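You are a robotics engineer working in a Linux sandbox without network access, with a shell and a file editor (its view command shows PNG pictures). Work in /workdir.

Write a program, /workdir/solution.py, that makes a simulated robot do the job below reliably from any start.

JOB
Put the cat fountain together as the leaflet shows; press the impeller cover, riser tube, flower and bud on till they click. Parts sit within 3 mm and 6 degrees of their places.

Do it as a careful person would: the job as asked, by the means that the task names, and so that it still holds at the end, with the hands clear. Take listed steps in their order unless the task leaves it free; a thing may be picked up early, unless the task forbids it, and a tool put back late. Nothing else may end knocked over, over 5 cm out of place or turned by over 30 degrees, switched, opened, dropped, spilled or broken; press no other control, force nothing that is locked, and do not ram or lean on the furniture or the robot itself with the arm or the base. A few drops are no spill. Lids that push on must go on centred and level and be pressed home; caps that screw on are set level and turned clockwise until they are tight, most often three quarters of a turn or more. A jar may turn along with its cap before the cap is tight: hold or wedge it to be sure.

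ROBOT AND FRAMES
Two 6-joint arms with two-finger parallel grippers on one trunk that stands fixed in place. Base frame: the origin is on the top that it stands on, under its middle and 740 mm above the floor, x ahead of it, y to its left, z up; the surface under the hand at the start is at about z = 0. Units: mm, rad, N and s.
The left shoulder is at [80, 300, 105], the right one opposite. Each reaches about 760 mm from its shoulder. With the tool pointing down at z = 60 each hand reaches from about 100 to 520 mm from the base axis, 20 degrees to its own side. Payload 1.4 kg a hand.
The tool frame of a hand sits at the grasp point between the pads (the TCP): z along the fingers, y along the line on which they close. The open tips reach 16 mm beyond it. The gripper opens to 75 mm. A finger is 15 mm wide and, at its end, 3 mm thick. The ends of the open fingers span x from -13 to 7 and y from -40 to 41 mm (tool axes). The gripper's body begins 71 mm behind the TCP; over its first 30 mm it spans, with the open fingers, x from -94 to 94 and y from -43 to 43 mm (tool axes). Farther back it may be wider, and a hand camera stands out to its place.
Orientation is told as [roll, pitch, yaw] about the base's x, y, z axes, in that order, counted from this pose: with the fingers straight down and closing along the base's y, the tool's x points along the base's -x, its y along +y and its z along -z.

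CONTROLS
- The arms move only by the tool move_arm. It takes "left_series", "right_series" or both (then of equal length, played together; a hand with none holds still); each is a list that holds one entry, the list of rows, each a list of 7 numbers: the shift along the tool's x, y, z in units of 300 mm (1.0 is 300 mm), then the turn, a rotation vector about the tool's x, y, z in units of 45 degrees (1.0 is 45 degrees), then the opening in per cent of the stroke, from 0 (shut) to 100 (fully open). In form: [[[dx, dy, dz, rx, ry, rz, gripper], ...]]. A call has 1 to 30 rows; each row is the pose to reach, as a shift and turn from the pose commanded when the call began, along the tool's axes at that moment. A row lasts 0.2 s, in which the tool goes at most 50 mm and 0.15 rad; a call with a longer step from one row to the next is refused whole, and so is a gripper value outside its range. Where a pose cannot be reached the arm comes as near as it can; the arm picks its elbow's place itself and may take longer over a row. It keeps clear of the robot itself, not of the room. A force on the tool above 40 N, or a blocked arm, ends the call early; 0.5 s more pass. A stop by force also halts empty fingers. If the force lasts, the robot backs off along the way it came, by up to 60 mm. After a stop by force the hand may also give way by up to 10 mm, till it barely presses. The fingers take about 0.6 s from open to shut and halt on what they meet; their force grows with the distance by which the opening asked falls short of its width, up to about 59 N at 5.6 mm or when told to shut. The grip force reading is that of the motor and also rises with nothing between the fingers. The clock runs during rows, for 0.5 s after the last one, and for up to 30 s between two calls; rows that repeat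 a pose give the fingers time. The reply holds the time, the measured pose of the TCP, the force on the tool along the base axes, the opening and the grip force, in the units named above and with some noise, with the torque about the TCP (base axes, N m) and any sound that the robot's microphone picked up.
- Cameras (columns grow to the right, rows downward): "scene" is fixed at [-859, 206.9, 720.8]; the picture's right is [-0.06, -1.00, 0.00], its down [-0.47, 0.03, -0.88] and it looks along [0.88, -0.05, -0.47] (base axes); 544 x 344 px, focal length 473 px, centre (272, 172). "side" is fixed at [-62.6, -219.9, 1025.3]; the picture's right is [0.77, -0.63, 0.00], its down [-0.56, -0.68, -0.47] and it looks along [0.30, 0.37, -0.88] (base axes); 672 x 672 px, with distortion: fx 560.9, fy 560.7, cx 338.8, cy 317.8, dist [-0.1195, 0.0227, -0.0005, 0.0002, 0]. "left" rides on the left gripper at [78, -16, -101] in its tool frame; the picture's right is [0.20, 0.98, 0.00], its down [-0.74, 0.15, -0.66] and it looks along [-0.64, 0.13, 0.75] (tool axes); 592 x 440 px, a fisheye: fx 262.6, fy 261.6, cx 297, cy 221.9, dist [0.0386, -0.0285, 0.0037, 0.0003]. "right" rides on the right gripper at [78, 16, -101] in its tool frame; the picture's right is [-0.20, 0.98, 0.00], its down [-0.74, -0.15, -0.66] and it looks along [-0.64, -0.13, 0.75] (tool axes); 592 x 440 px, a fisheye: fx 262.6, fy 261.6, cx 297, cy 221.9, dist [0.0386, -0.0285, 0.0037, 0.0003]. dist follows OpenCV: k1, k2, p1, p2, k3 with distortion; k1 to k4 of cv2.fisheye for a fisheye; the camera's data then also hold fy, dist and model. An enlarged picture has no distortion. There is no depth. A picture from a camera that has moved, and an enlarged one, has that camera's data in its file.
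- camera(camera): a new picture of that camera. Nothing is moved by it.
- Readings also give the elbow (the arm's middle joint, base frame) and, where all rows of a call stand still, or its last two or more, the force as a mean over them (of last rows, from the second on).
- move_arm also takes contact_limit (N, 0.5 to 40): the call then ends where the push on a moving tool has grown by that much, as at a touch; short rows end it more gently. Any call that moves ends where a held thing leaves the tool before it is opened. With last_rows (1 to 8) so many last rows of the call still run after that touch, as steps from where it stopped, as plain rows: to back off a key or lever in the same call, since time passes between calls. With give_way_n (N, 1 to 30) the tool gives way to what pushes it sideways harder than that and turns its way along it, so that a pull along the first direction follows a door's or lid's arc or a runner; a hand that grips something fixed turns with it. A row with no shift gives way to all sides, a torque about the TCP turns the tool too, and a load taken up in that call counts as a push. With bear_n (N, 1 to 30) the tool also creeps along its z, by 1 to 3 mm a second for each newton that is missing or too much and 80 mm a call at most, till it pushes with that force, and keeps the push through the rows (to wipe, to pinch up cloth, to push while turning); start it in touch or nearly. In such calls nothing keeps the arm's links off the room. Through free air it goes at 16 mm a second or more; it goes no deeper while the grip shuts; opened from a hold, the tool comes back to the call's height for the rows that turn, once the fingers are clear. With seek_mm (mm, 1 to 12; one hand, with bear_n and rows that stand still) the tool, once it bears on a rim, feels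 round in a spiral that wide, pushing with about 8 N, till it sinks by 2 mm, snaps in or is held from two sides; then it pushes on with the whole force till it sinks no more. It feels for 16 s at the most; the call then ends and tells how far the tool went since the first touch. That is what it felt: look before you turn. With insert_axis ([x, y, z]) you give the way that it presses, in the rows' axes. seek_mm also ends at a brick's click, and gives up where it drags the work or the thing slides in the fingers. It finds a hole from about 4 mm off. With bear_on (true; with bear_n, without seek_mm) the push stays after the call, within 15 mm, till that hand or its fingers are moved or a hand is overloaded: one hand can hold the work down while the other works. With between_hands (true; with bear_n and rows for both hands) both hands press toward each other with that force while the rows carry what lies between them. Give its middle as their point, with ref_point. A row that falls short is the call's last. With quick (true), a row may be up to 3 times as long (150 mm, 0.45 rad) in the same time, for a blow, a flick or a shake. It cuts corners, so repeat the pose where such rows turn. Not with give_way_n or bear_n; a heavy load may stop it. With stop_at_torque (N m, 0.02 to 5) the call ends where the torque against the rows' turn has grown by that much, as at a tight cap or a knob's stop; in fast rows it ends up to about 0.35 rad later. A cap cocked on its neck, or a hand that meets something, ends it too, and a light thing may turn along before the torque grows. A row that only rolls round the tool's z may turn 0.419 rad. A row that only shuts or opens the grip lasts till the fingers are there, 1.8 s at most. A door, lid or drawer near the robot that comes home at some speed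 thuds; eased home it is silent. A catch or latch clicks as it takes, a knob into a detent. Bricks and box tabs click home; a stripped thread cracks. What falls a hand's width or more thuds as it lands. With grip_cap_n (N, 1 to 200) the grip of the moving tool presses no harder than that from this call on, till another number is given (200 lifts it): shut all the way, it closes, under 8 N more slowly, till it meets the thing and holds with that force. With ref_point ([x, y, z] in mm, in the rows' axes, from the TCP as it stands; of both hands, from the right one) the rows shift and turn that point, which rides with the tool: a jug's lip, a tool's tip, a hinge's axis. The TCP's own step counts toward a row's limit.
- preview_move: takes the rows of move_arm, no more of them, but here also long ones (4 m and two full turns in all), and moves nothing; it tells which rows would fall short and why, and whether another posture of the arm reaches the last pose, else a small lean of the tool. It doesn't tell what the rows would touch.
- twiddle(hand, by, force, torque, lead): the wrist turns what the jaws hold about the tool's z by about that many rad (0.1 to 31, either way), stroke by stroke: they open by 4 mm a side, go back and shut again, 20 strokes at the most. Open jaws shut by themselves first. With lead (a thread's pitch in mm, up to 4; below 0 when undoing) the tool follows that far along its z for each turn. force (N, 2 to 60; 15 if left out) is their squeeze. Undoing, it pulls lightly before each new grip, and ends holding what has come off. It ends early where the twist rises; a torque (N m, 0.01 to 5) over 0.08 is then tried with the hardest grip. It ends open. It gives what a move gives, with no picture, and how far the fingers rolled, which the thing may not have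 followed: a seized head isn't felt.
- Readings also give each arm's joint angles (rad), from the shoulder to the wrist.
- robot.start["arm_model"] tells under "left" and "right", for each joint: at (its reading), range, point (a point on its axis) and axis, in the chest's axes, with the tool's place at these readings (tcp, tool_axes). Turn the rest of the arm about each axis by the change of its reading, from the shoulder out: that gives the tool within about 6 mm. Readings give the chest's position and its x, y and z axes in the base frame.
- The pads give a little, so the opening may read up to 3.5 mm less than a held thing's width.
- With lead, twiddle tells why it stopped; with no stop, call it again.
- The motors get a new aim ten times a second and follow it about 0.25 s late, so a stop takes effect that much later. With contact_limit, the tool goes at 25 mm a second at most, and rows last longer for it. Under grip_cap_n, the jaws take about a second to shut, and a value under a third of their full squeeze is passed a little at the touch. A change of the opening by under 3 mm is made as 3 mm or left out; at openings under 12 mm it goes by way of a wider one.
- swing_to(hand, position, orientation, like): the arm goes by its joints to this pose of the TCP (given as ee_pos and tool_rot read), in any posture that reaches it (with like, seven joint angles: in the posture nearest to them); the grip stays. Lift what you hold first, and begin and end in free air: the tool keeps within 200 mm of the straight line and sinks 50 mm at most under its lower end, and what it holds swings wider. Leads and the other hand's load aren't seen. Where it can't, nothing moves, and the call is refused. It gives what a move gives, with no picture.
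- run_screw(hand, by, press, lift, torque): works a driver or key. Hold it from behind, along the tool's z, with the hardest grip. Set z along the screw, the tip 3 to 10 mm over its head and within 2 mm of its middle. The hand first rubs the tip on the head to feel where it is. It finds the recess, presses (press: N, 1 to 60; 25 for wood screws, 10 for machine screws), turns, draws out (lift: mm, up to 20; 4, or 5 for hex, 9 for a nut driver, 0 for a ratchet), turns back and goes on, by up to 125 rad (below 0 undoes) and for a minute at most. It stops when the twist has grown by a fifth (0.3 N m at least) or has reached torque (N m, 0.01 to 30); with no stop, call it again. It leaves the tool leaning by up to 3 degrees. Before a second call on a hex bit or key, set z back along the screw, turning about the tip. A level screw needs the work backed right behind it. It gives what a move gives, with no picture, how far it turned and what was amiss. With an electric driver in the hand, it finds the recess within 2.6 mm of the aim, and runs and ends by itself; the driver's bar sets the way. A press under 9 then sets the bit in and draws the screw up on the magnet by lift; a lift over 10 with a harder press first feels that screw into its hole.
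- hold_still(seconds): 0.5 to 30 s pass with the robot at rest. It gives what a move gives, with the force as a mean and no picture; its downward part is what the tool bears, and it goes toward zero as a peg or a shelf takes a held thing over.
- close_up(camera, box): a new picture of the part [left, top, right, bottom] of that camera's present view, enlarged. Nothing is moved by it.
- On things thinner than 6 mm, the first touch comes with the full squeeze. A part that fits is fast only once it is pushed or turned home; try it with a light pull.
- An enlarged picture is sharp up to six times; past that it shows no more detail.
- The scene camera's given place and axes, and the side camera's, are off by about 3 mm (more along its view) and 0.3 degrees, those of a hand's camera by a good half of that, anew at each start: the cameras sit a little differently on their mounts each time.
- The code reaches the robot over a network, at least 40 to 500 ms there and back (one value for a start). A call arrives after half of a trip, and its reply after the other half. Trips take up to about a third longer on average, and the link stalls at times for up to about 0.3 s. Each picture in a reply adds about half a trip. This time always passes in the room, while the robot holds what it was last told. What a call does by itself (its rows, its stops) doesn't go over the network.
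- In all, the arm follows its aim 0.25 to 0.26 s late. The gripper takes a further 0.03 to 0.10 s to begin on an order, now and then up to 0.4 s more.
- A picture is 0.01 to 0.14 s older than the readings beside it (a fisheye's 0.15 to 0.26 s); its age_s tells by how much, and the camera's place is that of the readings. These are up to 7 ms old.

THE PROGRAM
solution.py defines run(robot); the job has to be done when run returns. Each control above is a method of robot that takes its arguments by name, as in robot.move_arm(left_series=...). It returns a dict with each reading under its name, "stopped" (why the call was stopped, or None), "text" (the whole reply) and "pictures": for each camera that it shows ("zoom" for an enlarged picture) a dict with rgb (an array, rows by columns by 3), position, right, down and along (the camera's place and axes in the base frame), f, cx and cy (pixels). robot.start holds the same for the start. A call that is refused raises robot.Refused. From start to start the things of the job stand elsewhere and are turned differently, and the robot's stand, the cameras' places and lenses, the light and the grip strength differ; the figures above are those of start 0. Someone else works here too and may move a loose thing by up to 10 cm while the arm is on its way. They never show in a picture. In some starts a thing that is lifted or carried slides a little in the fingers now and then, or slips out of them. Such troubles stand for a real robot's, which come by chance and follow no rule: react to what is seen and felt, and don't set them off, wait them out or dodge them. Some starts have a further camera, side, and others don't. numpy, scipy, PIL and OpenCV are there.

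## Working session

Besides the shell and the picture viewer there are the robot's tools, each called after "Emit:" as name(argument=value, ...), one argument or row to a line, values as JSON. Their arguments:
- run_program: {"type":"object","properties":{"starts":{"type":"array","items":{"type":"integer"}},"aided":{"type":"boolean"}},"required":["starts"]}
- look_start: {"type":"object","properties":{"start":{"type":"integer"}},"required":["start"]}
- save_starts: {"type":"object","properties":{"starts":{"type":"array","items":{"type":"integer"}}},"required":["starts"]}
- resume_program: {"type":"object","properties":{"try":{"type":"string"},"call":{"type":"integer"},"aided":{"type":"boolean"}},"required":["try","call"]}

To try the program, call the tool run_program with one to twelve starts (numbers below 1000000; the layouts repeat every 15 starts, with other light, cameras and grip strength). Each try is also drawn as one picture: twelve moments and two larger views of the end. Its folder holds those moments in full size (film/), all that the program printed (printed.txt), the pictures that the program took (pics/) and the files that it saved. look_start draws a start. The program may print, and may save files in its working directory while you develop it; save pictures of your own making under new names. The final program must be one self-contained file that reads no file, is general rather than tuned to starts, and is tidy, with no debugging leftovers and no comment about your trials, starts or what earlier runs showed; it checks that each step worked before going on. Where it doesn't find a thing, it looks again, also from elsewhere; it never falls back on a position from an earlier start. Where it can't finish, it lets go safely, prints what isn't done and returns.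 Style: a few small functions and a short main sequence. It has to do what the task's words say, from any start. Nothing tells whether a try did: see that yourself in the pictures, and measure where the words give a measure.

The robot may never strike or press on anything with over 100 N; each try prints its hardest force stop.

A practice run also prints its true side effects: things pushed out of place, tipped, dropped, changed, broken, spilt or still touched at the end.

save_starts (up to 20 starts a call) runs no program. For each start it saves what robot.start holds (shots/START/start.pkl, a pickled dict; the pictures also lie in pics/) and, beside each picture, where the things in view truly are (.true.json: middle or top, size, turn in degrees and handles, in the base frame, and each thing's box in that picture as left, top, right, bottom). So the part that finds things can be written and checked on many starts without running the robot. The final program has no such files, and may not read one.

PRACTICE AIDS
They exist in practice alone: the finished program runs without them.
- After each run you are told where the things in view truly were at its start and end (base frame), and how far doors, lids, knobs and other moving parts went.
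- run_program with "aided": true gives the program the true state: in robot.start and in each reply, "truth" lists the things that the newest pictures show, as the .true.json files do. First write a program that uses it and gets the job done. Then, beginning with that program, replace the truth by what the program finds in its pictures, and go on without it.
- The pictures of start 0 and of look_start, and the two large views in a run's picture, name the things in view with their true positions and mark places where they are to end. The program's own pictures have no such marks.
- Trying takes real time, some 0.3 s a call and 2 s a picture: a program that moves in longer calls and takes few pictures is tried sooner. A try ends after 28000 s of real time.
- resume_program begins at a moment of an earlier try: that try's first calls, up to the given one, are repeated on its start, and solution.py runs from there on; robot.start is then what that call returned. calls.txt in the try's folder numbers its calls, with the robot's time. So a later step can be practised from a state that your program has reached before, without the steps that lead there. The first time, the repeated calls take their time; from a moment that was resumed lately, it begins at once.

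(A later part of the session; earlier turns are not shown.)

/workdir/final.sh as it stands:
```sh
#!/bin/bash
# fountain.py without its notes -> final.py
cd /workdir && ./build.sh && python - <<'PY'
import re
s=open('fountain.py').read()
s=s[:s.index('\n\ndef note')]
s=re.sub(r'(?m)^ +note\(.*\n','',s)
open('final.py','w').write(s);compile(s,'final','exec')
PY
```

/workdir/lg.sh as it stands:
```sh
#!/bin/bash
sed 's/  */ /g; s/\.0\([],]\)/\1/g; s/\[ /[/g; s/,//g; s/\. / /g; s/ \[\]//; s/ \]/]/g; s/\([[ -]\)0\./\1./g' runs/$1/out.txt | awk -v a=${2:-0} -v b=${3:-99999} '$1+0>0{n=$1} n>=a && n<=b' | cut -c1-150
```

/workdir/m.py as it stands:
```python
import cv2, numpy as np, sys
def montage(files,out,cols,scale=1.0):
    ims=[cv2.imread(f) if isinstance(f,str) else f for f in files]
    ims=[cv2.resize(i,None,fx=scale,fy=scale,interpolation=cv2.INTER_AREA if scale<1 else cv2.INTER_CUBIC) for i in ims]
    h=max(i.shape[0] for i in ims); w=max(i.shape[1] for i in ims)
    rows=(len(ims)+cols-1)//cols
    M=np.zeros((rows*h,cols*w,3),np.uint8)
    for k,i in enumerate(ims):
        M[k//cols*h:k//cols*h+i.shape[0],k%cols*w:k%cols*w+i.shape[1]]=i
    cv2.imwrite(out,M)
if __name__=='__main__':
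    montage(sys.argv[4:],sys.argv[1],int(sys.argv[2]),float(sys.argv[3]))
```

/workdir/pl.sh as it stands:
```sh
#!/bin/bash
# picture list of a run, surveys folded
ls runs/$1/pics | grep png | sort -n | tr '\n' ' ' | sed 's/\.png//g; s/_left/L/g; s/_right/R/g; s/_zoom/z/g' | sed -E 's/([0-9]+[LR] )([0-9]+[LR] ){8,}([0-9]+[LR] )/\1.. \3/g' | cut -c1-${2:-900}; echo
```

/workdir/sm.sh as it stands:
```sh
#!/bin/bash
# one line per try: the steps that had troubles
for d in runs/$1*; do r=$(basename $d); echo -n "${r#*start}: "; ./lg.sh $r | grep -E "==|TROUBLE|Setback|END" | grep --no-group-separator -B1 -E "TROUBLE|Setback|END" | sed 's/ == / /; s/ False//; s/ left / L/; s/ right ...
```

Emit:
run_program(
  starts=[160,206,202,205],
  aided=true,
)

```text
start 160: the program ran to its end; ended at 1195 s after 802 calls; force stops 0; side effects: none; picture: runs/075_start160/film.png
truly, at the start (base frame, mm): fountain basin middle [394.0, 152.0, 48.0], turned 36.0 degrees; fountain pump middle [587.0, 516.0, 22.0], turned 19.0 degrees; pump impeller middle [476.0, -51.0, 14.0], turned -90.0 degrees; sponge sleeve middle [719.0, 282.0, 12.0], turned 148.0 degrees; filter deck middle [454.0, 403.0, 11.0], turned -64.0 degrees; carbon filter middle [137.0, -77.0, 8.0], turned 152.0 degrees; carbon filter middle [199.0, -146.0, 8.0], turned -84.0 degrees; drinking dish middle [216.0, 29.0, 13.0], turned -49.0 degrees; impeller cover middle [596.0, 272.0, 11.0], turned 107.0 degrees; riser tube middle [314.0, -87.0, 53.0], turned -136.0 degrees; flower spout middle [818.0, 459.0, 15.0], turned 116.0 degrees; flower bud middle [48.0, -75.0, 9.0], turned -84.0 degrees; drying stand middle [337.0, -64.0, 12.0], turned -136.0 degrees; leaflet middle [747.0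, 53.0, 133.0], turned -135.0 degrees
truly, at the end (base frame, mm): fountain basin middle [394.0, 152.0, 48.0], turned 36.0 degrees; fountain pump middle [376.0, 140.0, 30.0], turned 36.0 degrees; pump impeller middle [364.0, 132.0, 41.0], turned 178.0 degrees; sponge sleeve middle [365.0, 131.0, 50.0], turned 146.0 degrees; filter deck middle [393.0, 152.0, 77.0], turned -144.0 degrees; carbon filter middle [436.0, 184.0, 78.0], turned -98.0 degrees; carbon filter middle [349.0, 120.0, 78.0], turned -63.0 degrees; drinking dish middle [393.0, 152.0, 103.0], turned 36.0 degrees; impeller cover middle [364.0, 131.0, 49.0], turned -97.0 degrees; riser tube middle [393.0, 153.0, 85.0], turned -94.0 degrees; flower spout middle [393.0, 153.0, 135.0], turned 77.0 degrees; flower bud middle [393.0, 153.0, 151.0], turned 151.0 degrees; drying stand middle [338.0, -66.0, 12.0], turned -135.0 degrees

start 206: the program ran to its end; ended at 888 s after 591 calls; force stops 0; side effects: none; picture: runs/075_start206/film.png
truly, at the start (base frame, mm): fountain basin middle [272.0, 82.0, 48.0], turned 179.0 degrees; fountain pump middle [428.0, 240.0, 22.0], turned -107.0 degrees; pump impeller middle [487.0, -265.0, 14.0], turned -75.0 degrees; sponge sleeve middle [192.0, 523.0, 12.0], turned 99.0 degrees; filter deck middle [244.0, 308.0, 11.0], turned 28.0 degrees; carbon filter middle [487.0, 57.0, 8.0], turned 153.0 degrees; carbon filter middle [523.0, -128.0, 8.0], turned -50.0 degrees; drinking dish middle [259.0, -157.0, 13.0], turned -108.0 degrees; impeller cover middle [460.0, 367.0, 11.0], turned 124.0 degrees; riser tube middle [423.0, -133.0, 53.0], turned -91.0 degrees; flower spout middle [459.0, 490.0, 15.0], turned -113.0 degrees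; flower bud middle [472.0, -334.0, 9.0], turned -21.0 degrees; drying stand middle [424.0, -101.0, 12.0], turned -91.0 degrees; leaflet middle [631.0, 330.0, 133.0], turned -97.0 degrees
truly, at the end (base frame, mm): fountain basin middle [272.0, 82.0, 48.0], turned 179.0 degrees; fountain pump middle [293.0, 81.0, 30.0], turned 179.0 degrees; pump impeller middle [308.0, 80.0, 41.0], turned -1.0 degrees; sponge sleeve middle [308.0, 81.0, 50.0], turned 55.0 degrees; filter deck middle [272.0, 81.0, 77.0], turned -1.0 degrees; carbon filter middle [326.0, 80.0, 78.0], turned -147.0 degrees; carbon filter middle [218.0, 82.0, 78.0], turned -67.0 degrees; drinking dish middle [272.0, 82.0, 103.0], turned -1.0 degrees; riser tube middle [272.0, 81.0, 85.0], turned -53.0 degrees; flower spout middle [272.0, 81.0, 135.0], turned 173.0 degrees; flower bud middle [272.0, 81.0, 151.0], turned 39.0 degrees; drying stand middle [425.0, -100.0, 12.0], turned -90.0 degrees; leaflet middle [631.0, 330.0, 133.0], turned -97.0 degrees

start 202: the program ran to its end; ended at 1033 s after 637 calls; force stops 0; side effects: none; picture: runs/075_start202/film.png
truly, at the start (base frame, mm): fountain basin middle [328.0, -218.0, 48.0], turned 26.0 degrees; fountain pump middle [510.0, -12.0, 22.0], turned -155.0 degrees; pump impeller middle [500.0, -221.0, 14.0], turned 151.0 degrees; sponge sleeve middle [319.0, 238.0, 12.0], turned 58.0 degrees; filter deck middle [189.0, 30.0, 11.0], turned 153.0 degrees; carbon filter middle [585.0, -669.0, 8.0], turned -15.0 degrees; carbon filter middle [525.0, -334.0, 8.0], turned 152.0 degrees; drinking dish middle [212.0, -467.0, 13.0], turned 77.0 degrees; impeller cover middle [372.0, 43.0, 11.0], turned -140.0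 degrees; riser tube middle [456.0, -486.0, 53.0], turned -52.0 degrees; flower spout middle [588.0, 147.0, 15.0], turned 129.0 degrees; flower bud middle [422.0, -641.0, 9.0], turned -5.0 degrees; drying stand middle [437.0, -460.0, 12.0], turned -52.0 degrees
truly, at the end (base frame, mm): fountain basin middle [328.0, -218.0, 48.0], turned 26.0 degrees; fountain pump middle [309.0, -227.0, 30.0], turned 26.0 degrees; pump impeller middle [295.0, -234.0, 41.0], turned -114.0 degrees; sponge sleeve middle [295.0, -234.0, 50.0], turned 89.0 degrees; filter deck middle [327.0, -218.0, 77.0], turned 26.0 degrees; carbon filter middle [374.0, -195.0, 78.0], turned 55.0 degrees; carbon filter middle [277.0, -242.0, 78.0], turned -91.0 degrees; drinking dish middle [328.0, -218.0, 103.0], turned -154.0 degrees; impeller cover middle [295.0, -234.0, 49.0], turned -80.0 degrees; riser tube middle [328.0, -218.0, 85.0], turned 19.0 degrees; flower spout middle [328.0, -218.0, 135.0], turned 50.0 degrees; flower bud middle [328.0, -218.0, 151.0], turned 53.0 degrees; drying stand middle [438.0, -461.0, 12.0], turned -52.0 degrees

start 205: the program ran to its end; ended at 1585 s after 905 calls; force stops 0; side effects: none; picture: runs/075_start205/film.png
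truly, at the start (base frame, mm): fountain basin middle [394.0, 152.0, 48.0], turned 36.0 degrees; fountain pump middle [587.0, 516.0, 22.0], turned 19.0 degrees; pump impeller middle [476.0, -51.0, 14.0], turned -90.0 degrees; sponge sleeve middle [719.0, 282.0, 12.0], turned 148.0 degrees; filter deck middle [454.0, 403.0, 11.0], turned -64.0 degrees; carbon filter middle [137.0, -77.0, 8.0], turned 152.0 degrees; carbon filter middle [199.0, -146.0, 8.0], turned -84.0 degrees; drinking dish middle [216.0, 29.0, 13.0], turned -49.0 degrees; impeller cover middle [596.0, 272.0, 11.0], turned 107.0 degrees; riser tube middle [314.0, -87.0, 53.0], turned -136.0 degrees; flower spout middle [818.0, 459.0, 15.0], turned 116.0 degrees; flower bud middle [48.0, -75.0, 9.0], turned -84.0 degrees; drying stand middle [337.0, -64.0, 12.0], turned -136.0 degrees; leaflet middle [747.0, 53.0, 133.0], turned -135.0 degrees
truly, at the end (base frame, mm): fountain basin middle [394.0, 152.0, 48.0], turned 36.0 degrees; fountain pump middle [376.0, 140.0, 30.0], turned 36.0 degrees; pump impeller middle [365.0, 132.0, 41.0], turned 174.0 degrees; sponge sleeve middle [364.0, 131.0, 50.0], turned 179.0 degrees; filter deck middle [394.0, 152.0, 77.0], turned -144.0 degrees; carbon filter middle [436.0, 184.0, 78.0], turned -97.0 degrees; carbon filter middle [350.0, 120.0, 78.0], turned -63.0 degrees; drinking dish middle [394.0, 152.0, 103.0], turned 36.0 degrees; impeller cover middle [364.0, 131.0, 49.0], turned 30.0 degrees; riser tube middle [393.0, 152.0, 85.0], turned -100.0 degrees; flower spout middle [393.0, 152.0, 135.0], turned 77.0 degrees; flower bud middle [393.0, 152.0, 151.0], turned 150.0 degrees; drying stand middle [337.0, -65.0, 12.0], turned -135.0 degrees
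```

```bash
cd /workdir; echo "{}" > exp.txt; ./sm.sh 075; for s in 160 206 202; do ./lg.sh 075_start$s | grep -A40 "EXP" | grep -E "EXP| off |gripped" | head -6; done; ./lg.sh 075_start205 | grep -E "drag|pinched|slide 0\.|slide \.0" | head -20; ./final.sh && cp final.py final_076.py && cp final.py solution.py && diff final_056.py solution.py; awk 'length>140' solution.py | wc -l
```

```text
160: 760 bud L10;END 11;
202: 601 bud R18;END 11;
205: 48 drag flower LNone;!! stopped in row 11 (left hand): held thing Lthe tool; commanded pose is now measured one;111 drag flower LNone;!! stopped in row 18 (left hand): held thing Lthe tool; commanded pose is now measured one;864 bud L10;END 11;
206: 552 bud R24;END 11;
468 EXP L
482 off [0 .4 .7 0 -.2 0]
504 gripped 47.2
525 off [-.6 .5 -.1 -.3 .4 .2]
552 gripped 46.7
606 EXP M
358 EXP L
371 off [.2 -.5 .2 .1 -.3 .5]
382 gripped 47.6
402 off [-.6 -.1 -1 -.3 .4 .3]
414 gripped 48.0
501 EXP M
325 EXP L
338 off [-.7 0 1.7 -.3 -.1 -0]
363 gripped 48.1
390 off [.6 1 -.3 .6 -.1 .4]
400 gripped 46.5
519 EXP M
48 == drag flower left None
63 pinched 12.0
111 == drag flower left None
126 pinched 11.8
174 == drag flower left None
189 pinched 13.2
191 dragged 9.1 [4.3 4.1 13.7]
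1264c1264
<         arm.fingers(0, grip_cap_n=min(HOLDS[part.kind][0].force + 3, 20))
---
>         arm.fingers(0, grip_cap_n=20 if part.kind in WEIGHTS else 8)
1376c1376
<         """Levels the load and brings it to this height over its seat. Where it binds, it is rocked on its way."""
---
>         """Levels the load and brings it to this height over its seat, rocking it where it binds. Returns whether it got there."""
1383,1384c1383,1391
<                 return
<         raise Trouble('the %s binds' % arm.load.kind)
---
>                 return True
>         return False
> 
>     def let_slide(self, arm, step, seat):
>         """Lets a load that binds on its host slide down by itself, and follows it with the open fingers."""
>         if (arm.load.pose - seat)[2, 3] > step.gates[0] - 4:
>             raise Trouble('the %s is held up by something' % arm.load.kind)
>         self.let_go(arm, gap(arm.grasp))
>         self.sink(arm, arm.holding(seat), 0.5, 4)
1432c1439,1440
<             self.slide(arm, seat(0), gate + 4)
---
>             if not self.slide(arm, seat(0), gate + 4):
>                 return self.let_slide(arm, step, seat(0))
0
```

```bash
cd /workdir && ./pl.sh 055_start201 3000 | tail -c 420; ./pl.sh 055_start207 3000 | tail -c 420
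```

```text
4z 225z 235z 240L 242z 244z 252L 254z 255z 256z 259z 260z 266z 278z 284R 286z 288z 294R 296z 297z 298z 302z 303z 318z 365L 367z 369z 376L 378z 379z 380z 384z 396z 416z 428z 450R 452z 454z 461R 463z 464z 465z 468z 469z 479z 483R 485z 487z 497R 499z 500z 501z 504z 505z 517z 520R 522z 525z 532R 534z 535z 536z 540z 551z 562z 567L 569z 571z 580L 582z 583z 584z 588z 598z 634R 636z 638z 647R 649z 650z 651z 654z 655z 665z 

8z 274L 276z 278z 287L 289z 290z 291z 294z 295z 302z 315z 321R 323z 325z 332R 335z 336z 337z 340z 341z 354z 450L 452z 454z 461L 463z 464z 465z 469z 479z 488z 497z 505z 515z 519R 521z 523z 531R 533z 534z 535z 538z 539z 549z 568R 570z 572z 579R 581z 582z 583z 586z 587z 600z 640L 642z 644z 651L 653z 654z 655z 659z 667z 676z 680L 682z 684z 705L 707z 708z 709z 714z 738z 760R 763z 765z 773R 775z 776z 777z 780z 781z 795z 
```

```bash
cd /workdir && A=runs/055_start201/pics B=runs/055_start207/pics; python m.py v/a.png 3 0.5 $A/479_zoom.png $A/517_zoom.png $A/535_zoom.png $B/549_zoom.png $B/600_zoom.png $B/654_zoom.png; cmp solution.py final_076.py
```

```text
(no output)
```

View /workdir/v/a.png

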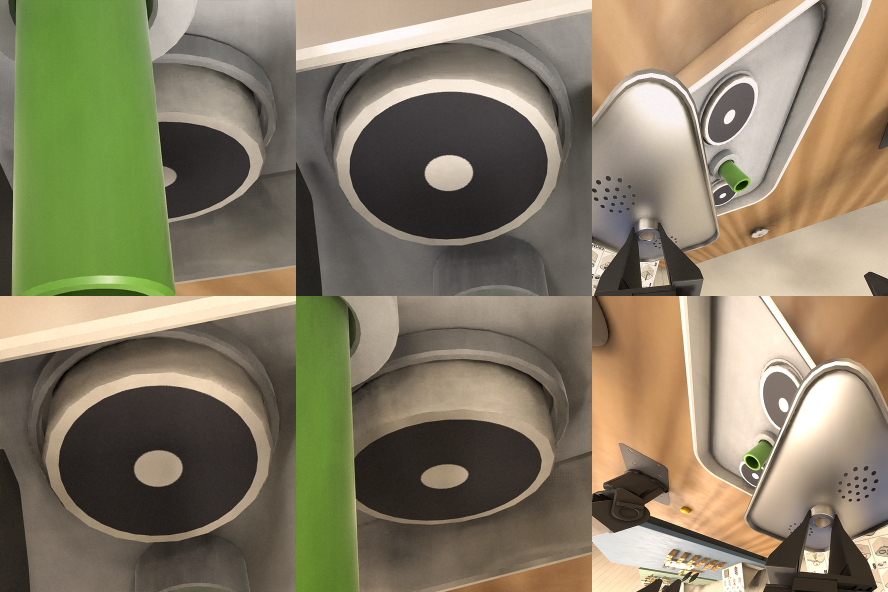

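Emit:
run_program(
  starts=[208,209,210,211,212,214,216,217,218,219,220,222],
  aided=false,
)

```text
start 208: the program ran to its end; ended at 1659 s after 1011 calls; force stops 0; side effects: none; picture: runs/076_start208/film.png
truly, at the start (base frame, mm): fountain basin middle [218.0, 212.0, 48.0], turned 179.0 degrees; fountain pump middle [375.0, 491.0, 22.0], turned 77.0 degrees; pump impeller middle [389.0, 328.0, 14.0], turned 160.0 degrees; sponge sleeve middle [391.0, 609.0, 12.0], turned 39.0 degrees; filter deck middle [189.0, 493.0, 11.0], turned 129.0 degrees; carbon filter middle [648.0, 14.0, 8.0], turned -148.0 degrees; carbon filter middle [600.0, -70.0, 8.0], turned -162.0 degrees; drinking dish middle [182.0, -1.0, 13.0], turned -85.0 degrees; impeller cover middle [419.0, 681.0, 11.0], turned -148.0 degrees; riser tube middle [369.0, 48.0, 53.0], turned -98.0 degrees; flower spout middle [287.0, 698.0, 15.0], turned 23.0 degrees; flower bud middle [425.0, -92.0, 9.0], turned -74.0 degrees; leaflet middle [608.0, 352.0, 133.0], turned -85.0 degrees; drying stand middle [374.0, 80.0, 12.0], turned -98.0 degrees
truly, at the end (base frame, mm): fountain basin middle [218.0, 212.0, 48.0], turned 179.0 degrees; fountain pump middle [239.0, 213.0, 30.0], turned 179.0 degrees; pump impeller middle [253.0, 213.0, 41.0], turned 86.0 degrees; sponge sleeve middle [254.0, 213.0, 50.0], turned -18.0 degrees; filter deck middle [217.0, 214.0, 77.0], turned -1.0 degrees; carbon filter middle [271.0, 213.0, 78.0], turned -48.0 degrees; carbon filter middle [163.0, 215.0, 78.0], turned -13.0 degrees; drinking dish middle [218.0, 213.0, 103.0], turned -2.0 degrees; impeller cover middle [254.0, 212.0, 49.0], turned 158.0 degrees; flower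 spout middle [218.0, 213.0, 135.0], turned -70.0 degrees; flower bud middle [218.0, 213.0, 151.0], turned -2.0 degrees; leaflet middle [608.0, 352.0, 133.0], turned -85.0 degrees; drying stand middle [375.0, 79.0, 12.0], turned -97.0 degrees
Setback: the pump is not where it was
Setback: the fingers did not get hold of the filter

start 209: the program ran to its end; ended at 1272 s after 921 calls; force stops 0; side effects: none; picture: runs/076_start209/film.png
truly, at the start (base frame, mm): fountain basin middle [423.0, 232.0, 48.0], turned 47.0 degrees; fountain pump middle [608.0, 254.0, 22.0], turned 52.0 degrees; pump impeller middle [419.0, -102.0, 14.0], turned 82.0 degrees; sponge sleeve middle [727.0, 289.0, 12.0], turned -167.0 degrees; filter deck middle [477.0, 519.0, 11.0], turned -171.0 degrees; carbon filter middle [155.0, -137.0, 8.0], turned -175.0 degrees; carbon filter middle [397.0, -247.0, 8.0], turned -1.0 degrees; drinking dish middle [244.0, 56.0, 13.0], turned -120.0 degrees; impeller cover middle [497.0, 95.0, 11.0], turned 87.0 degrees; riser tube middle [337.0, -78.0, 53.0], turned -123.0 degrees; flower spout middle [749.0, 479.0, 15.0], turned 50.0 degrees; flower bud middle [108.0, 122.0, 9.0], turned -136.0 degrees; drying stand middle [355.0, -51.0, 12.0], turned -123.0 degrees; leaflet middle [689.0, 3.0, 133.0], turned -132.0 degrees
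truly, at the end (base frame, mm): fountain basin middle [423.0, 232.0, 48.0], turned 47.0 degrees; fountain pump middle [408.0, 217.0, 30.0], turned 47.0 degrees; pump impeller middle [398.0, 207.0, 41.0], turned 57.0 degrees; sponge sleeve middle [398.0, 206.0, 50.0], turned -144.0 degrees; filter deck middle [422.0, 232.0, 77.0], turned -133.0 degrees; carbon filter middle [384.0, 192.0, 78.0], turned -7.0 degrees; carbon filter middle [457.0, 271.0, 78.0], turned 166.0 degrees; drinking dish middle [422.0, 232.0, 103.0], turned -133.0 degrees; impeller cover middle [398.0, 206.0, 49.0], turned -97.0 degrees; riser tube middle [422.0, 233.0, 85.0], turned -83.0 degrees; flower spout middle [422.0, 233.0, 135.0], turned 59.0 degrees; flower bud middle [422.0, 233.0, 151.0], turned -70.0 degrees; drying stand middle [355.0, -52.0, 12.0], turned -122.0 degrees
Setback: the left arm does not reach

start 210: the program ran to its end; ended at 1332 s after 990 calls; force stops 0; side effects: none; picture: runs/076_start210/film.png
truly, at the start (base frame, mm): fountain basin middle [325.0, 162.0, 48.0], turned 81.0 degrees; fountain pump middle [599.0, 182.0, 22.0], turned -67.0 degrees; pump impeller middle [403.0, 12.0, 14.0], turned 173.0 degrees; sponge sleeve middle [678.0, 407.0, 12.0], turned -2.0 degrees; filter deck middle [503.0, 331.0, 11.0], turned -130.0 degrees; carbon filter middle [205.0, -207.0, 8.0], turned 1.0 degrees; carbon filter middle [-3.0, -149.0, 8.0], turned 156.0 degrees; drinking dish middle [141.0, -64.0, 13.0], turned -135.0 degrees; impeller cover middle [496.0, 84.0, 11.0], turned -98.0 degrees; riser tube middle [273.0, -149.0, 53.0], turned -123.0 degrees; flower spout middle [763.0, 460.0, 15.0], turned -174.0 degrees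; flower bud middle [217.0, -287.0, 9.0], turned -126.0 degrees; drying stand middle [290.0, -122.0, 12.0], turned -123.0 degrees; leaflet middle [652.0, -2.0, 133.0], turned -143.0 degrees
truly, at the end (base frame, mm): fountain basin middle [325.0, 162.0, 48.0], turned 81.0 degrees; fountain pump middle [321.0, 142.0, 30.0], turned 80.0 degrees; pump impeller middle [318.0, 128.0, 41.0], turned -85.0 degrees; filter deck middle [324.0, 164.0, 77.0], turned 81.0 degrees; carbon filter middle [316.0, 112.0, 78.0], turned -8.0 degrees; carbon filter middle [332.0, 217.0, 78.0], turned 160.0 degrees; drinking dish middle [324.0, 163.0, 103.0], turned -99.0 degrees; impeller cover middle [319.0, 128.0, 49.0], turned 142.0 degrees; riser tube middle [325.0, 163.0, 85.0], turned -92.0 degrees; flower spout middle [325.0, 163.0, 135.0], turned 146.0 degrees; flower bud middle [325.0, 163.0, 151.0], turned 12.0 degrees; drying stand middle [292.0, -123.0, 12.0], turned -122.0 degrees
Setback: stopped in row 30 (left hand): the held thing left the tool; the commanded pose is now the measured one

start 211: the program ran to its end; ended at 1451 s after 895 calls; force stops 0; side effects: none; picture: runs/076_start211/film.png
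truly, at the start (base frame, mm): fountain basin middle [314.0, 285.0, 48.0], turned 146.0 degrees; fountain pump middle [552.0, 226.0, 22.0], turned 173.0 degrees; pump impeller middle [87.0, -39.0, 14.0], turned -170.0 degrees; sponge sleeve middle [565.0, 337.0, 12.0], turned -45.0 degrees; filter deck middle [582.0, 535.0, 11.0], turned -145.0 degrees; carbon filter middle [323.0, -210.0, 8.0], turned 81.0 degrees; carbon filter middle [169.0, -203.0, 8.0], turned 122.0 degrees; drinking dish middle [194.0, 95.0, 13.0], turned -146.0 degrees; impeller cover middle [672.0, 436.0, 11.0], turned 4.0 degrees; riser tube middle [347.0, 36.0, 53.0], turned -137.0 degrees; flower spout middle [667.0, 331.0, 15.0], turned 114.0 degrees; flower bud middle [46.0, -127.0, 9.0], turned -147.0 degrees; drying stand middle [370.0, 58.0, 12.0], turned -137.0 degrees; leaflet middle [616.0, 40.0, 133.0], turned -132.0 degrees
truly, at the end (base frame, mm): fountain basin middle [314.0, 285.0, 48.0], turned 146.0 degrees; fountain pump middle [331.0, 273.0, 30.0], turned 146.0 degrees; pump impeller middle [343.0, 264.0, 41.0], turned -126.0 degrees; sponge sleeve middle [343.0, 264.0, 50.0], turned -64.0 degrees; filter deck middle [313.0, 285.0, 77.0], turned 147.0 degrees; carbon filter middle [358.0, 256.0, 78.0], turned 108.0 degrees; carbon filter middle [267.0, 314.0, 78.0], turned -136.0 degrees; drinking dish middle [313.0, 285.0, 103.0], turned -34.0 degrees; impeller cover middle [343.0, 264.0, 49.0], turned -35.0 degrees; riser tube middle [313.0, 284.0, 85.0], turned -36.0 degrees; flower spout middle [313.0, 284.0, 135.0], turned 77.0 degrees; flower bud middle [313.0, 284.0, 151.0], turned 86.0 degrees; drying stand middle [371.0, 58.0, 12.0], turned -136.0 degrees
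Setback: the deck is not where it was

start 212: the program ran to its end; ended at 885 s after 669 calls; force stops 0; side effects: none; picture: runs/076_start212/film.png
truly, at the start (base frame, mm): fountain basin middle [306.0, 280.0, 48.0], turned 172.0 degrees; fountain pump middle [395.0, 437.0, 22.0], turned -47.0 degrees; pump impeller middle [578.0, -160.0, 14.0], turned 124.0 degrees; sponge sleeve middle [200.0, 621.0, 12.0], turned -177.0 degrees; filter deck middle [246.0, 467.0, 11.0], turned -180.0 degrees; carbon filter middle [295.0, -135.0, 8.0], turned 170.0 degrees; carbon filter middle [330.0, -239.0, 8.0], turned 143.0 degrees; drinking dish middle [208.0, 28.0, 13.0], turned -68.0 degrees; impeller cover middle [316.0, 573.0, 11.0], turned -91.0 degrees; riser tube middle [494.0, 13.0, 53.0], turned -58.0 degrees; flower spout middle [412.0, 748.0, 15.0], turned 9.0 degrees; flower bud middle [500.0, -91.0, 9.0], turned 78.0 degrees; leaflet middle [601.0, 358.0, 133.0], turned -87.0 degrees; drying stand middle [477.0, 40.0, 12.0], turned -58.0 degrees
truly, at the end (base frame, mm): fountain basin middle [306.0, 280.0, 48.0], turned 172.0 degrees; pump impeller middle [341.0, 274.0, 41.0], turned -69.0 degrees; sponge sleeve middle [341.0, 275.0, 50.0], turned 112.0 degrees; filter deck middle [305.0, 281.0, 77.0], turned 171.0 degrees; carbon filter middle [357.0, 272.0, 78.0], turned -139.0 degrees; carbon filter middle [250.0, 289.0, 78.0], turned -151.0 degrees; drinking dish middle [306.0, 280.0, 103.0], turned -8.0 degrees; impeller cover middle [341.0, 275.0, 49.0], turned -145.0 degrees; riser tube middle [306.0, 280.0, 85.0], turned -35.0 degrees; flower spout middle [306.0, 280.0, 135.0], turned -47.0 degrees; flower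 bud middle [306.0, 280.0, 151.0], turned 144.0 degrees; leaflet middle [601.0, 358.0, 133.0], turned -87.0 degrees

start 214: the program ran to its end; ended at 1282 s after 807 calls; force stops 0; side effects: none; picture: runs/076_start214/film.png
truly, at the start (base frame, mm): fountain basin middle [315.0, 275.0, 48.0], turned -29.0 degrees; fountain pump middle [485.0, 234.0, 22.0], turned -90.0 degrees; pump impeller middle [217.0, -167.0, 14.0], turned 62.0 degrees; sponge sleeve middle [505.0, 670.0, 12.0], turned 23.0 degrees; filter deck middle [203.0, 564.0, 11.0], turned 6.0 degrees; carbon filter middle [509.0, -58.0, 8.0], turned -160.0 degrees; carbon filter middle [484.0, -167.0, 8.0], turned -48.0 degrees; drinking dish middle [292.0, -6.0, 13.0], turned -88.0 degrees; impeller cover middle [406.0, 541.0, 11.0], turned -145.0 degrees; riser tube middle [462.0, 70.0, 53.0], turned -95.0 degrees; flower spout middle [407.0, 646.0, 15.0], turned -112.0 degrees; flower bud middle [268.0, -247.0, 9.0], turned -172.0 degrees; drying stand middle [465.0, 102.0, 12.0], turned -95.0 degrees; leaflet middle [687.0, 346.0, 133.0], turned -96.0 degrees
truly, at the end (base frame, mm): fountain basin middle [315.0, 275.0, 48.0], turned -29.0 degrees; fountain pump middle [296.0, 285.0, 30.0], turned -29.0 degrees; pump impeller middle [283.0, 293.0, 41.0], turned -22.0 degrees; sponge sleeve middle [283.0, 293.0, 50.0], turned -100.0 degrees; filter deck middle [314.0, 276.0, 77.0], turned -28.0 degrees; carbon filter middle [361.0, 250.0, 78.0], turned -84.0 degrees; carbon filter middle [266.0, 301.0, 78.0], turned -3.0 degrees; drinking dish middle [314.0, 275.0, 103.0], turned -29.0 degrees; impeller cover middle [283.0, 293.0, 49.0], turned 86.0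 degrees; riser tube middle [314.0, 275.0, 85.0], turned -81.0 degrees; flower spout middle [314.0, 275.0, 135.0], turned -157.0 degrees; flower bud middle [314.0, 275.0, 151.0], turned -81.0 degrees

start 216: the program ran to its end; ended at 897 s after 624 calls; force stops 0; side effects: none; picture: runs/076_start216/film.png
truly, at the start (base frame, mm): fountain basin middle [298.0, 79.0, 48.0], turned -118.0 degrees; fountain pump middle [479.0, 201.0, 22.0], turned 126.0 degrees; pump impeller middle [476.0, 35.0, 14.0], turned -68.0 degrees; sponge sleeve middle [436.0, 378.0, 12.0], turned 93.0 degrees; filter deck middle [280.0, 313.0, 11.0], turned 9.0 degrees; carbon filter middle [278.0, -413.0, 8.0], turned 22.0 degrees; carbon filter middle [517.0, -301.0, 8.0], turned -13.0 degrees; drinking dish middle [319.0, -167.0, 13.0], turned -86.0 degrees; impeller cover middle [464.0, 297.0, 11.0], turned -162.0 degrees; riser tube middle [483.0, -175.0, 53.0], turned -90.0 degrees; flower spout middle [333.0, 524.0, 15.0], turned -92.0 degrees; flower bud middle [246.0, -307.0, 9.0], turned 97.0 degrees; drying stand middle [483.0, -143.0, 12.0], turned -90.0 degrees; leaflet middle [675.0, 41.0, 133.0], turned -100.0 degrees
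truly, at the end (base frame, mm): fountain basin middle [298.0, 79.0, 48.0], turned -118.0 degrees; fountain pump middle [308.0, 97.0, 30.0], turned -118.0 degrees; pump impeller middle [315.0, 110.0, 41.0], turned 92.0 degrees; sponge sleeve middle [316.0, 110.0, 50.0], turned -36.0 degrees; filter deck middle [299.0, 78.0, 77.0], turned -118.0 degrees; carbon filter middle [323.0, 124.0, 78.0], turned 113.0 degrees; carbon filter middle [273.0, 30.0, 78.0], turned 93.0 degrees; drinking dish middle [299.0, 78.0, 103.0], turned -118.0 degrees; impeller cover middle [315.0, 110.0, 49.0], turned 146.0 degrees; riser tube middle [299.0, 78.0, 85.0], turned -48.0 degrees; flower spout middle [299.0, 78.0, 135.0], turned -170.0 degrees; flower bud middle [299.0, 78.0, 151.0], turned -156.0 degrees; drying stand middle [484.0, -143.0, 12.0], turned -89.0 degrees

start 217: the program ran to its end; ended at 1076 s after 730 calls; force stops 0; side effects: none; picture: runs/076_start217/film.png
truly, at the start (base frame, mm): fountain basin middle [328.0, -218.0, 48.0], turned 26.0 degrees; fountain pump middle [510.0, -12.0, 22.0], turned -155.0 degrees; pump impeller middle [500.0, -221.0, 14.0], turned 151.0 degrees; sponge sleeve middle [319.0, 238.0, 12.0], turned 58.0 degrees; filter deck middle [189.0, 30.0, 11.0], turned 153.0 degrees; carbon filter middle [585.0, -669.0, 8.0], turned -15.0 degrees; carbon filter middle [525.0, -334.0, 8.0], turned 152.0 degrees; drinking dish middle [212.0, -467.0, 13.0], turned 77.0 degrees; impeller cover middle [372.0, 43.0, 11.0], turned -140.0 degrees; riser tube middle [456.0, -486.0, 53.0], turned -52.0 degrees; flower spout middle [588.0, 147.0, 15.0], turned 129.0 degrees; flower bud middle [422.0, -641.0, 9.0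], turned -5.0 degrees; drying stand middle [437.0, -460.0, 12.0], turned -52.0 degrees
truly, at the end (base frame, mm): fountain basin middle [328.0, -218.0, 48.0], turned 26.0 degrees; fountain pump middle [309.0, -228.0, 30.0], turned 26.0 degrees; pump impeller middle [296.0, -235.0, 41.0], turned -111.0 degrees; sponge sleeve middle [297.0, -235.0, 50.0], turned -14.0 degrees; filter deck middle [328.0, -220.0, 77.0], turned 26.0 degrees; carbon filter middle [375.0, -196.0, 78.0], turned 56.0 degrees; carbon filter middle [278.0, -243.0, 78.0], turned -108.0 degrees; drinking dish middle [328.0, -219.0, 103.0], turned -154.0 degrees; impeller cover middle [296.0, -235.0, 49.0], turned -71.0 degrees; riser tube middle [328.0, -219.0, 85.0], turned 35.0 degrees; flower spout middle [328.0, -219.0, 135.0], turned 50.0 degrees; flower bud middle [328.0, -219.0, 151.0], turned 52.0 degrees; drying stand middle [438.0, -460.0, 12.0], turned -52.0 degrees
Setback: the pump is not where it was

start 218: the program ran to its end; ended at 1332 s after 556 calls; force stops 0; side effects: none; picture: runs/076_start218/film.png
truly, at the start (base frame, mm): fountain basin middle [385.0, 182.0, 48.0], turned -139.0 degrees; fountain pump middle [612.0, 215.0, 22.0], turned -29.0 degrees; pump impeller middle [597.0, 145.0, 14.0], turned -48.0 degrees; sponge sleeve middle [757.0, 545.0, 12.0], turned -78.0 degrees; filter deck middle [475.0, 426.0, 11.0], turned -13.0 degrees; carbon filter middle [190.0, -246.0, 8.0], turned 149.0 degrees; carbon filter middle [19.0, -167.0, 8.0], turned -153.0 degrees; drinking dish middle [167.0, 64.0, 13.0], turned -140.0 degrees; impeller cover middle [488.0, 71.0, 11.0], turned 22.0 degrees; riser tube middle [280.0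, -81.0, 53.0], turned -132.0 degrees; flower spout middle [617.0, 502.0, 15.0], turned 131.0 degrees; flower bud middle [538.0, 22.0, 9.0], turned 156.0 degrees; drying stand middle [302.0, -58.0, 12.0], turned -132.0 degrees; leaflet middle [745.0, 29.0, 133.0], turned -136.0 degrees
truly, at the end (base frame, mm): fountain basin middle [385.0, 182.0, 48.0], turned -139.0 degrees; fountain pump middle [400.0, 196.0, 30.0], turned -139.0 degrees; pump impeller middle [571.0, 216.0, 9.0], turned 1.0 degrees; sponge sleeve middle [671.0, 451.0, 12.0], turned -77.0 degrees; filter deck middle [475.0, 426.0, 11.0], turned -13.0 degrees; carbon filter middle [190.0, -246.0, 8.0], turned 149.0 degrees; carbon filter middle [19.0, -167.0, 8.0], turned -153.0 degrees; drinking dish middle [167.0, 64.0, 13.0], turned -140.0 degrees; impeller cover middle [488.0, 71.0, 11.0], turned 22.0 degrees; riser tube middle [280.0, -81.0, 53.0], turned -132.0 degrees; flower spout middle [617.0, 502.0, 15.0], turned 131.0 degrees; flower bud middle [538.0, 22.0, 9.0], turned 156.0 degrees; drying stand middle [302.0, -58.0, 12.0], turned -132.0 degrees
Setback: the impeller is not where it was
Setback: the impeller is not where it was
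Setback: the impeller is not where it was
Setback: the impeller is not where it was
Setback: the impeller is not where it was
Setback: the impeller is not where it was
Setback: the impeller is not where it was
Setback: the impeller is not where it was
Setback: the impeller is not where it was
Not in place: impeller, cover, sleeve, tube, deck, filter, filter, dish, flower, bud

start 219: the program ran to its end; ended at 1414 s after 1018 calls; force stops 0; side effects: none; picture: runs/076_start219/film.png
truly, at the start (base frame, mm): fountain basin middle [333.0, 74.0, 48.0], turned -39.0 degrees; fountain pump middle [233.0, 213.0, 22.0], turned 61.0 degrees; pump impeller middle [399.0, -83.0, 14.0], turned 61.0 degrees; sponge sleeve middle [597.0, 260.0, 12.0], turned -38.0 degrees; filter deck middle [352.0, 360.0, 11.0], turned -6.0 degrees; carbon filter middle [195.0, -276.0, 8.0], turned 64.0 degrees; carbon filter middle [14.0, -165.0, 8.0], turned -19.0 degrees; drinking dish middle [154.0, -46.0, 13.0], turned -130.0 degrees; impeller cover middle [460.0, 118.0, 11.0], turned -38.0 degrees; riser tube middle [251.0, -143.0, 53.0], turned -127.0 degrees; flower spout middle [729.0, 285.0, 15.0], turned -34.0 degrees; flower bud middle [133.0, -343.0, 9.0], turned -118.0 degrees; drying stand middle [270.0, -117.0, 12.0], turned -127.0 degrees; leaflet middle [572.0, -107.0, 133.0], turned -133.0 degrees
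truly, at the end (base frame, mm): fountain basin middle [333.0, 74.0, 48.0], turned -39.0 degrees; fountain pump middle [316.0, 87.0, 30.0], turned -38.0 degrees; pump impeller middle [304.0, 96.0, 41.0], turned 75.0 degrees; sponge sleeve middle [304.0, 95.0, 50.0], turned -111.0 degrees; filter deck middle [333.0, 74.0, 77.0], turned -39.0 degrees; carbon filter middle [374.0, 40.0, 78.0], turned 87.0 degrees; carbon filter middle [290.0, 108.0, 78.0], turned -177.0 degrees; drinking dish middle [332.0, 73.0, 103.0], turned -38.0 degrees; riser tube middle [333.0, 74.0, 85.0], turned -179.0 degrees; flower spout middle [333.0, 74.0, 135.0], turned -77.0 degrees; flower bud middle [333.0, 74.0, 151.0], turned -172.0 degrees; drying stand middle [270.0, -116.0, 12.0], turned -127.0 degrees

start 220: the program ran to its end; ended at 1320 s after 740 calls; force stops 0; side effects: none; picture: runs/076_start220/film.png
truly, at the start (base frame, mm): fountain basin middle [394.0, 152.0, 48.0], turned 36.0 degrees; fountain pump middle [587.0, 516.0, 22.0], turned 19.0 degrees; pump impeller middle [476.0, -51.0, 14.0], turned -90.0 degrees; sponge sleeve middle [719.0, 282.0, 12.0], turned 148.0 degrees; filter deck middle [454.0, 403.0, 11.0], turned -64.0 degrees; carbon filter middle [137.0, -77.0, 8.0], turned 152.0 degrees; carbon filter middle [199.0, -146.0, 8.0], turned -84.0 degrees; drinking dish middle [216.0, 29.0, 13.0], turned -49.0 degrees; impeller cover middle [596.0, 272.0, 11.0], turned 107.0 degrees; riser tube middle [314.0, -87.0, 53.0], turned -136.0 degrees; flower spout middle [818.0, 459.0, 15.0], turned 116.0 degrees; flower bud middle [48.0, -75.0, 9.0], turned -84.0 degrees; drying stand middle [337.0, -64.0, 12.0], turned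 -136.0 degrees; leaflet middle [747.0, 53.0, 133.0], turned -135.0 degrees
truly, at the end (base frame, mm): fountain basin middle [394.0, 152.0, 48.0], turned 36.0 degrees; fountain pump middle [377.0, 140.0, 30.0], turned 36.0 degrees; pump impeller middle [364.0, 132.0, 41.0], turned 175.0 degrees; sponge sleeve middle [365.0, 131.0, 50.0], turned 140.0 degrees; filter deck middle [393.0, 152.0, 77.0], turned -144.0 degrees; carbon filter middle [436.0, 184.0, 78.0], turned -97.0 degrees; carbon filter middle [349.0, 120.0, 78.0], turned -63.0 degrees; drinking dish middle [394.0, 152.0, 103.0], turned 36.0 degrees; riser tube middle [394.0, 152.0, 85.0], turned -100.0 degrees; flower spout middle [394.0, 152.0, 135.0], turned 77.0 degrees; flower bud middle [394.0, 152.0, 151.0], turned 150.0 degrees; drying stand middle [337.0, -64.0, 12.0], turned -136.0 degrees

start 222: the program ran to its end; ended at 1657 s after 1030 calls; force stops 0; side effects: none; picture: runs/076_start222/film.png
truly, at the start (base frame, mm): fountain basin middle [245.0, 77.0, 48.0], turned -82.0 degrees; fountain pump middle [402.0, 139.0, 22.0], turned -170.0 degrees; pump impeller middle [410.0, -300.0, 14.0], turned -119.0 degrees; sponge sleeve middle [500.0, 409.0, 12.0], turned -25.0 degrees; filter deck middle [228.0, 346.0, 11.0], turned -82.0 degrees; carbon filter middle [422.0, -440.0, 8.0], turned 4.0 degrees; carbon filter middle [505.0, -228.0, 8.0], turned 75.0 degrees; drinking dish middle [245.0, -156.0, 13.0], turned -101.0 degrees; impeller cover middle [458.0, 522.0, 11.0], turned 170.0 degrees; riser tube middle [384.0, -177.0, 53.0], turned -109.0 degrees; flower spout middle [432.0, 318.0, 15.0], turned -74.0 degrees; flower bud middle [138.0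, -364.0, 9.0], turned -7.0 degrees; drying stand middle [395.0, -147.0, 12.0], turned -109.0 degrees; leaflet middle [600.0, 40.0, 133.0], turned -99.0 degrees
truly, at the end (base frame, mm): fountain basin middle [245.0, 77.0, 48.0], turned -82.0 degrees; pump impeller middle [239.0, 111.0, 41.0], turned -117.0 degrees; sponge sleeve middle [240.0, 110.0, 50.0], turned -85.0 degrees; filter deck middle [245.0, 76.0, 77.0], turned -82.0 degrees; carbon filter middle [252.0, 21.0, 78.0], turned 131.0 degrees; carbon filter middle [237.0, 128.0, 78.0], turned -144.0 degrees; drinking dish middle [366.0, 123.0, 59.0], turned -78.0 degrees; impeller cover middle [240.0, 111.0, 49.0], turned -15.0 degrees; riser tube middle [245.0, 75.0, 85.0], turned -48.0 degrees; flower spout middle [432.0, 318.0, 15.0], turned -74.0 degrees; flower bud middle [138.0, -364.0, 9.0], turned -7.0 degrees; drying stand middle [395.0, -147.0, 12.0], turned -109.0 degrees
Setback: the impeller is not where it was
Setback: the dish slipped out of the fingers
Setback: the dish is not to be seen
Setback: the dish is not to be seen
Setback: the dish is not to be seen
Setback: the dish is not to be seen
Setback: the dish is not to be seen
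Setback: the dish is not to be seen
Setback: the dish is not to be seen
Setback: the dish is not to be seen
Not in place: dish, flower, bud
```

```bash
cd /workdir; ./pl.sh 076_start218 1500; ./pl.sh 076_start222 4000 | tail -c 500
```

```text
000L 000R 000_scene 000_side 010L .. 065L 067z 070z 084z 099L 101z 103z 112L 114z 141L 143z 145z 155L 157z 158z 161z 162z 173z 185L 188z 193L .. 241L 243z 248L .. 294L 296z 302L .. 347L 349z 355L .. 399L 401z 407L .. 451L 453z 458L .. 502L 504z 509L .. 553L 555z 561L .. 605L 607z 

 107z 111z 112z 124z 133R 135z 141L .. 194R 196z 198z 209R 211z 229R 231z 233z 242R 244z 256R 258z 260z 268R 271z 272z 273z 276z 277z 286z 295L 297z 299z 307L 309z 310z 311z 314z 315z 322z 323z 335z 340L 342z 344z 352L 354z 355z 356z 359z 360z 366z 379z 384R 386z 388z 394R 397z 398z 399z 402z 403z 421z 517L 519z 521z 529L 531z 532z 533z 537z 545z 553z 561z 575z 589z 593R 595z 597z 605R 607z 608z 609z 612z 613z 624z 637R 640z 642z 650R 652z 653z 654z 657z 658z 665z 713L 715z 717z 728L .. 1086R 
```

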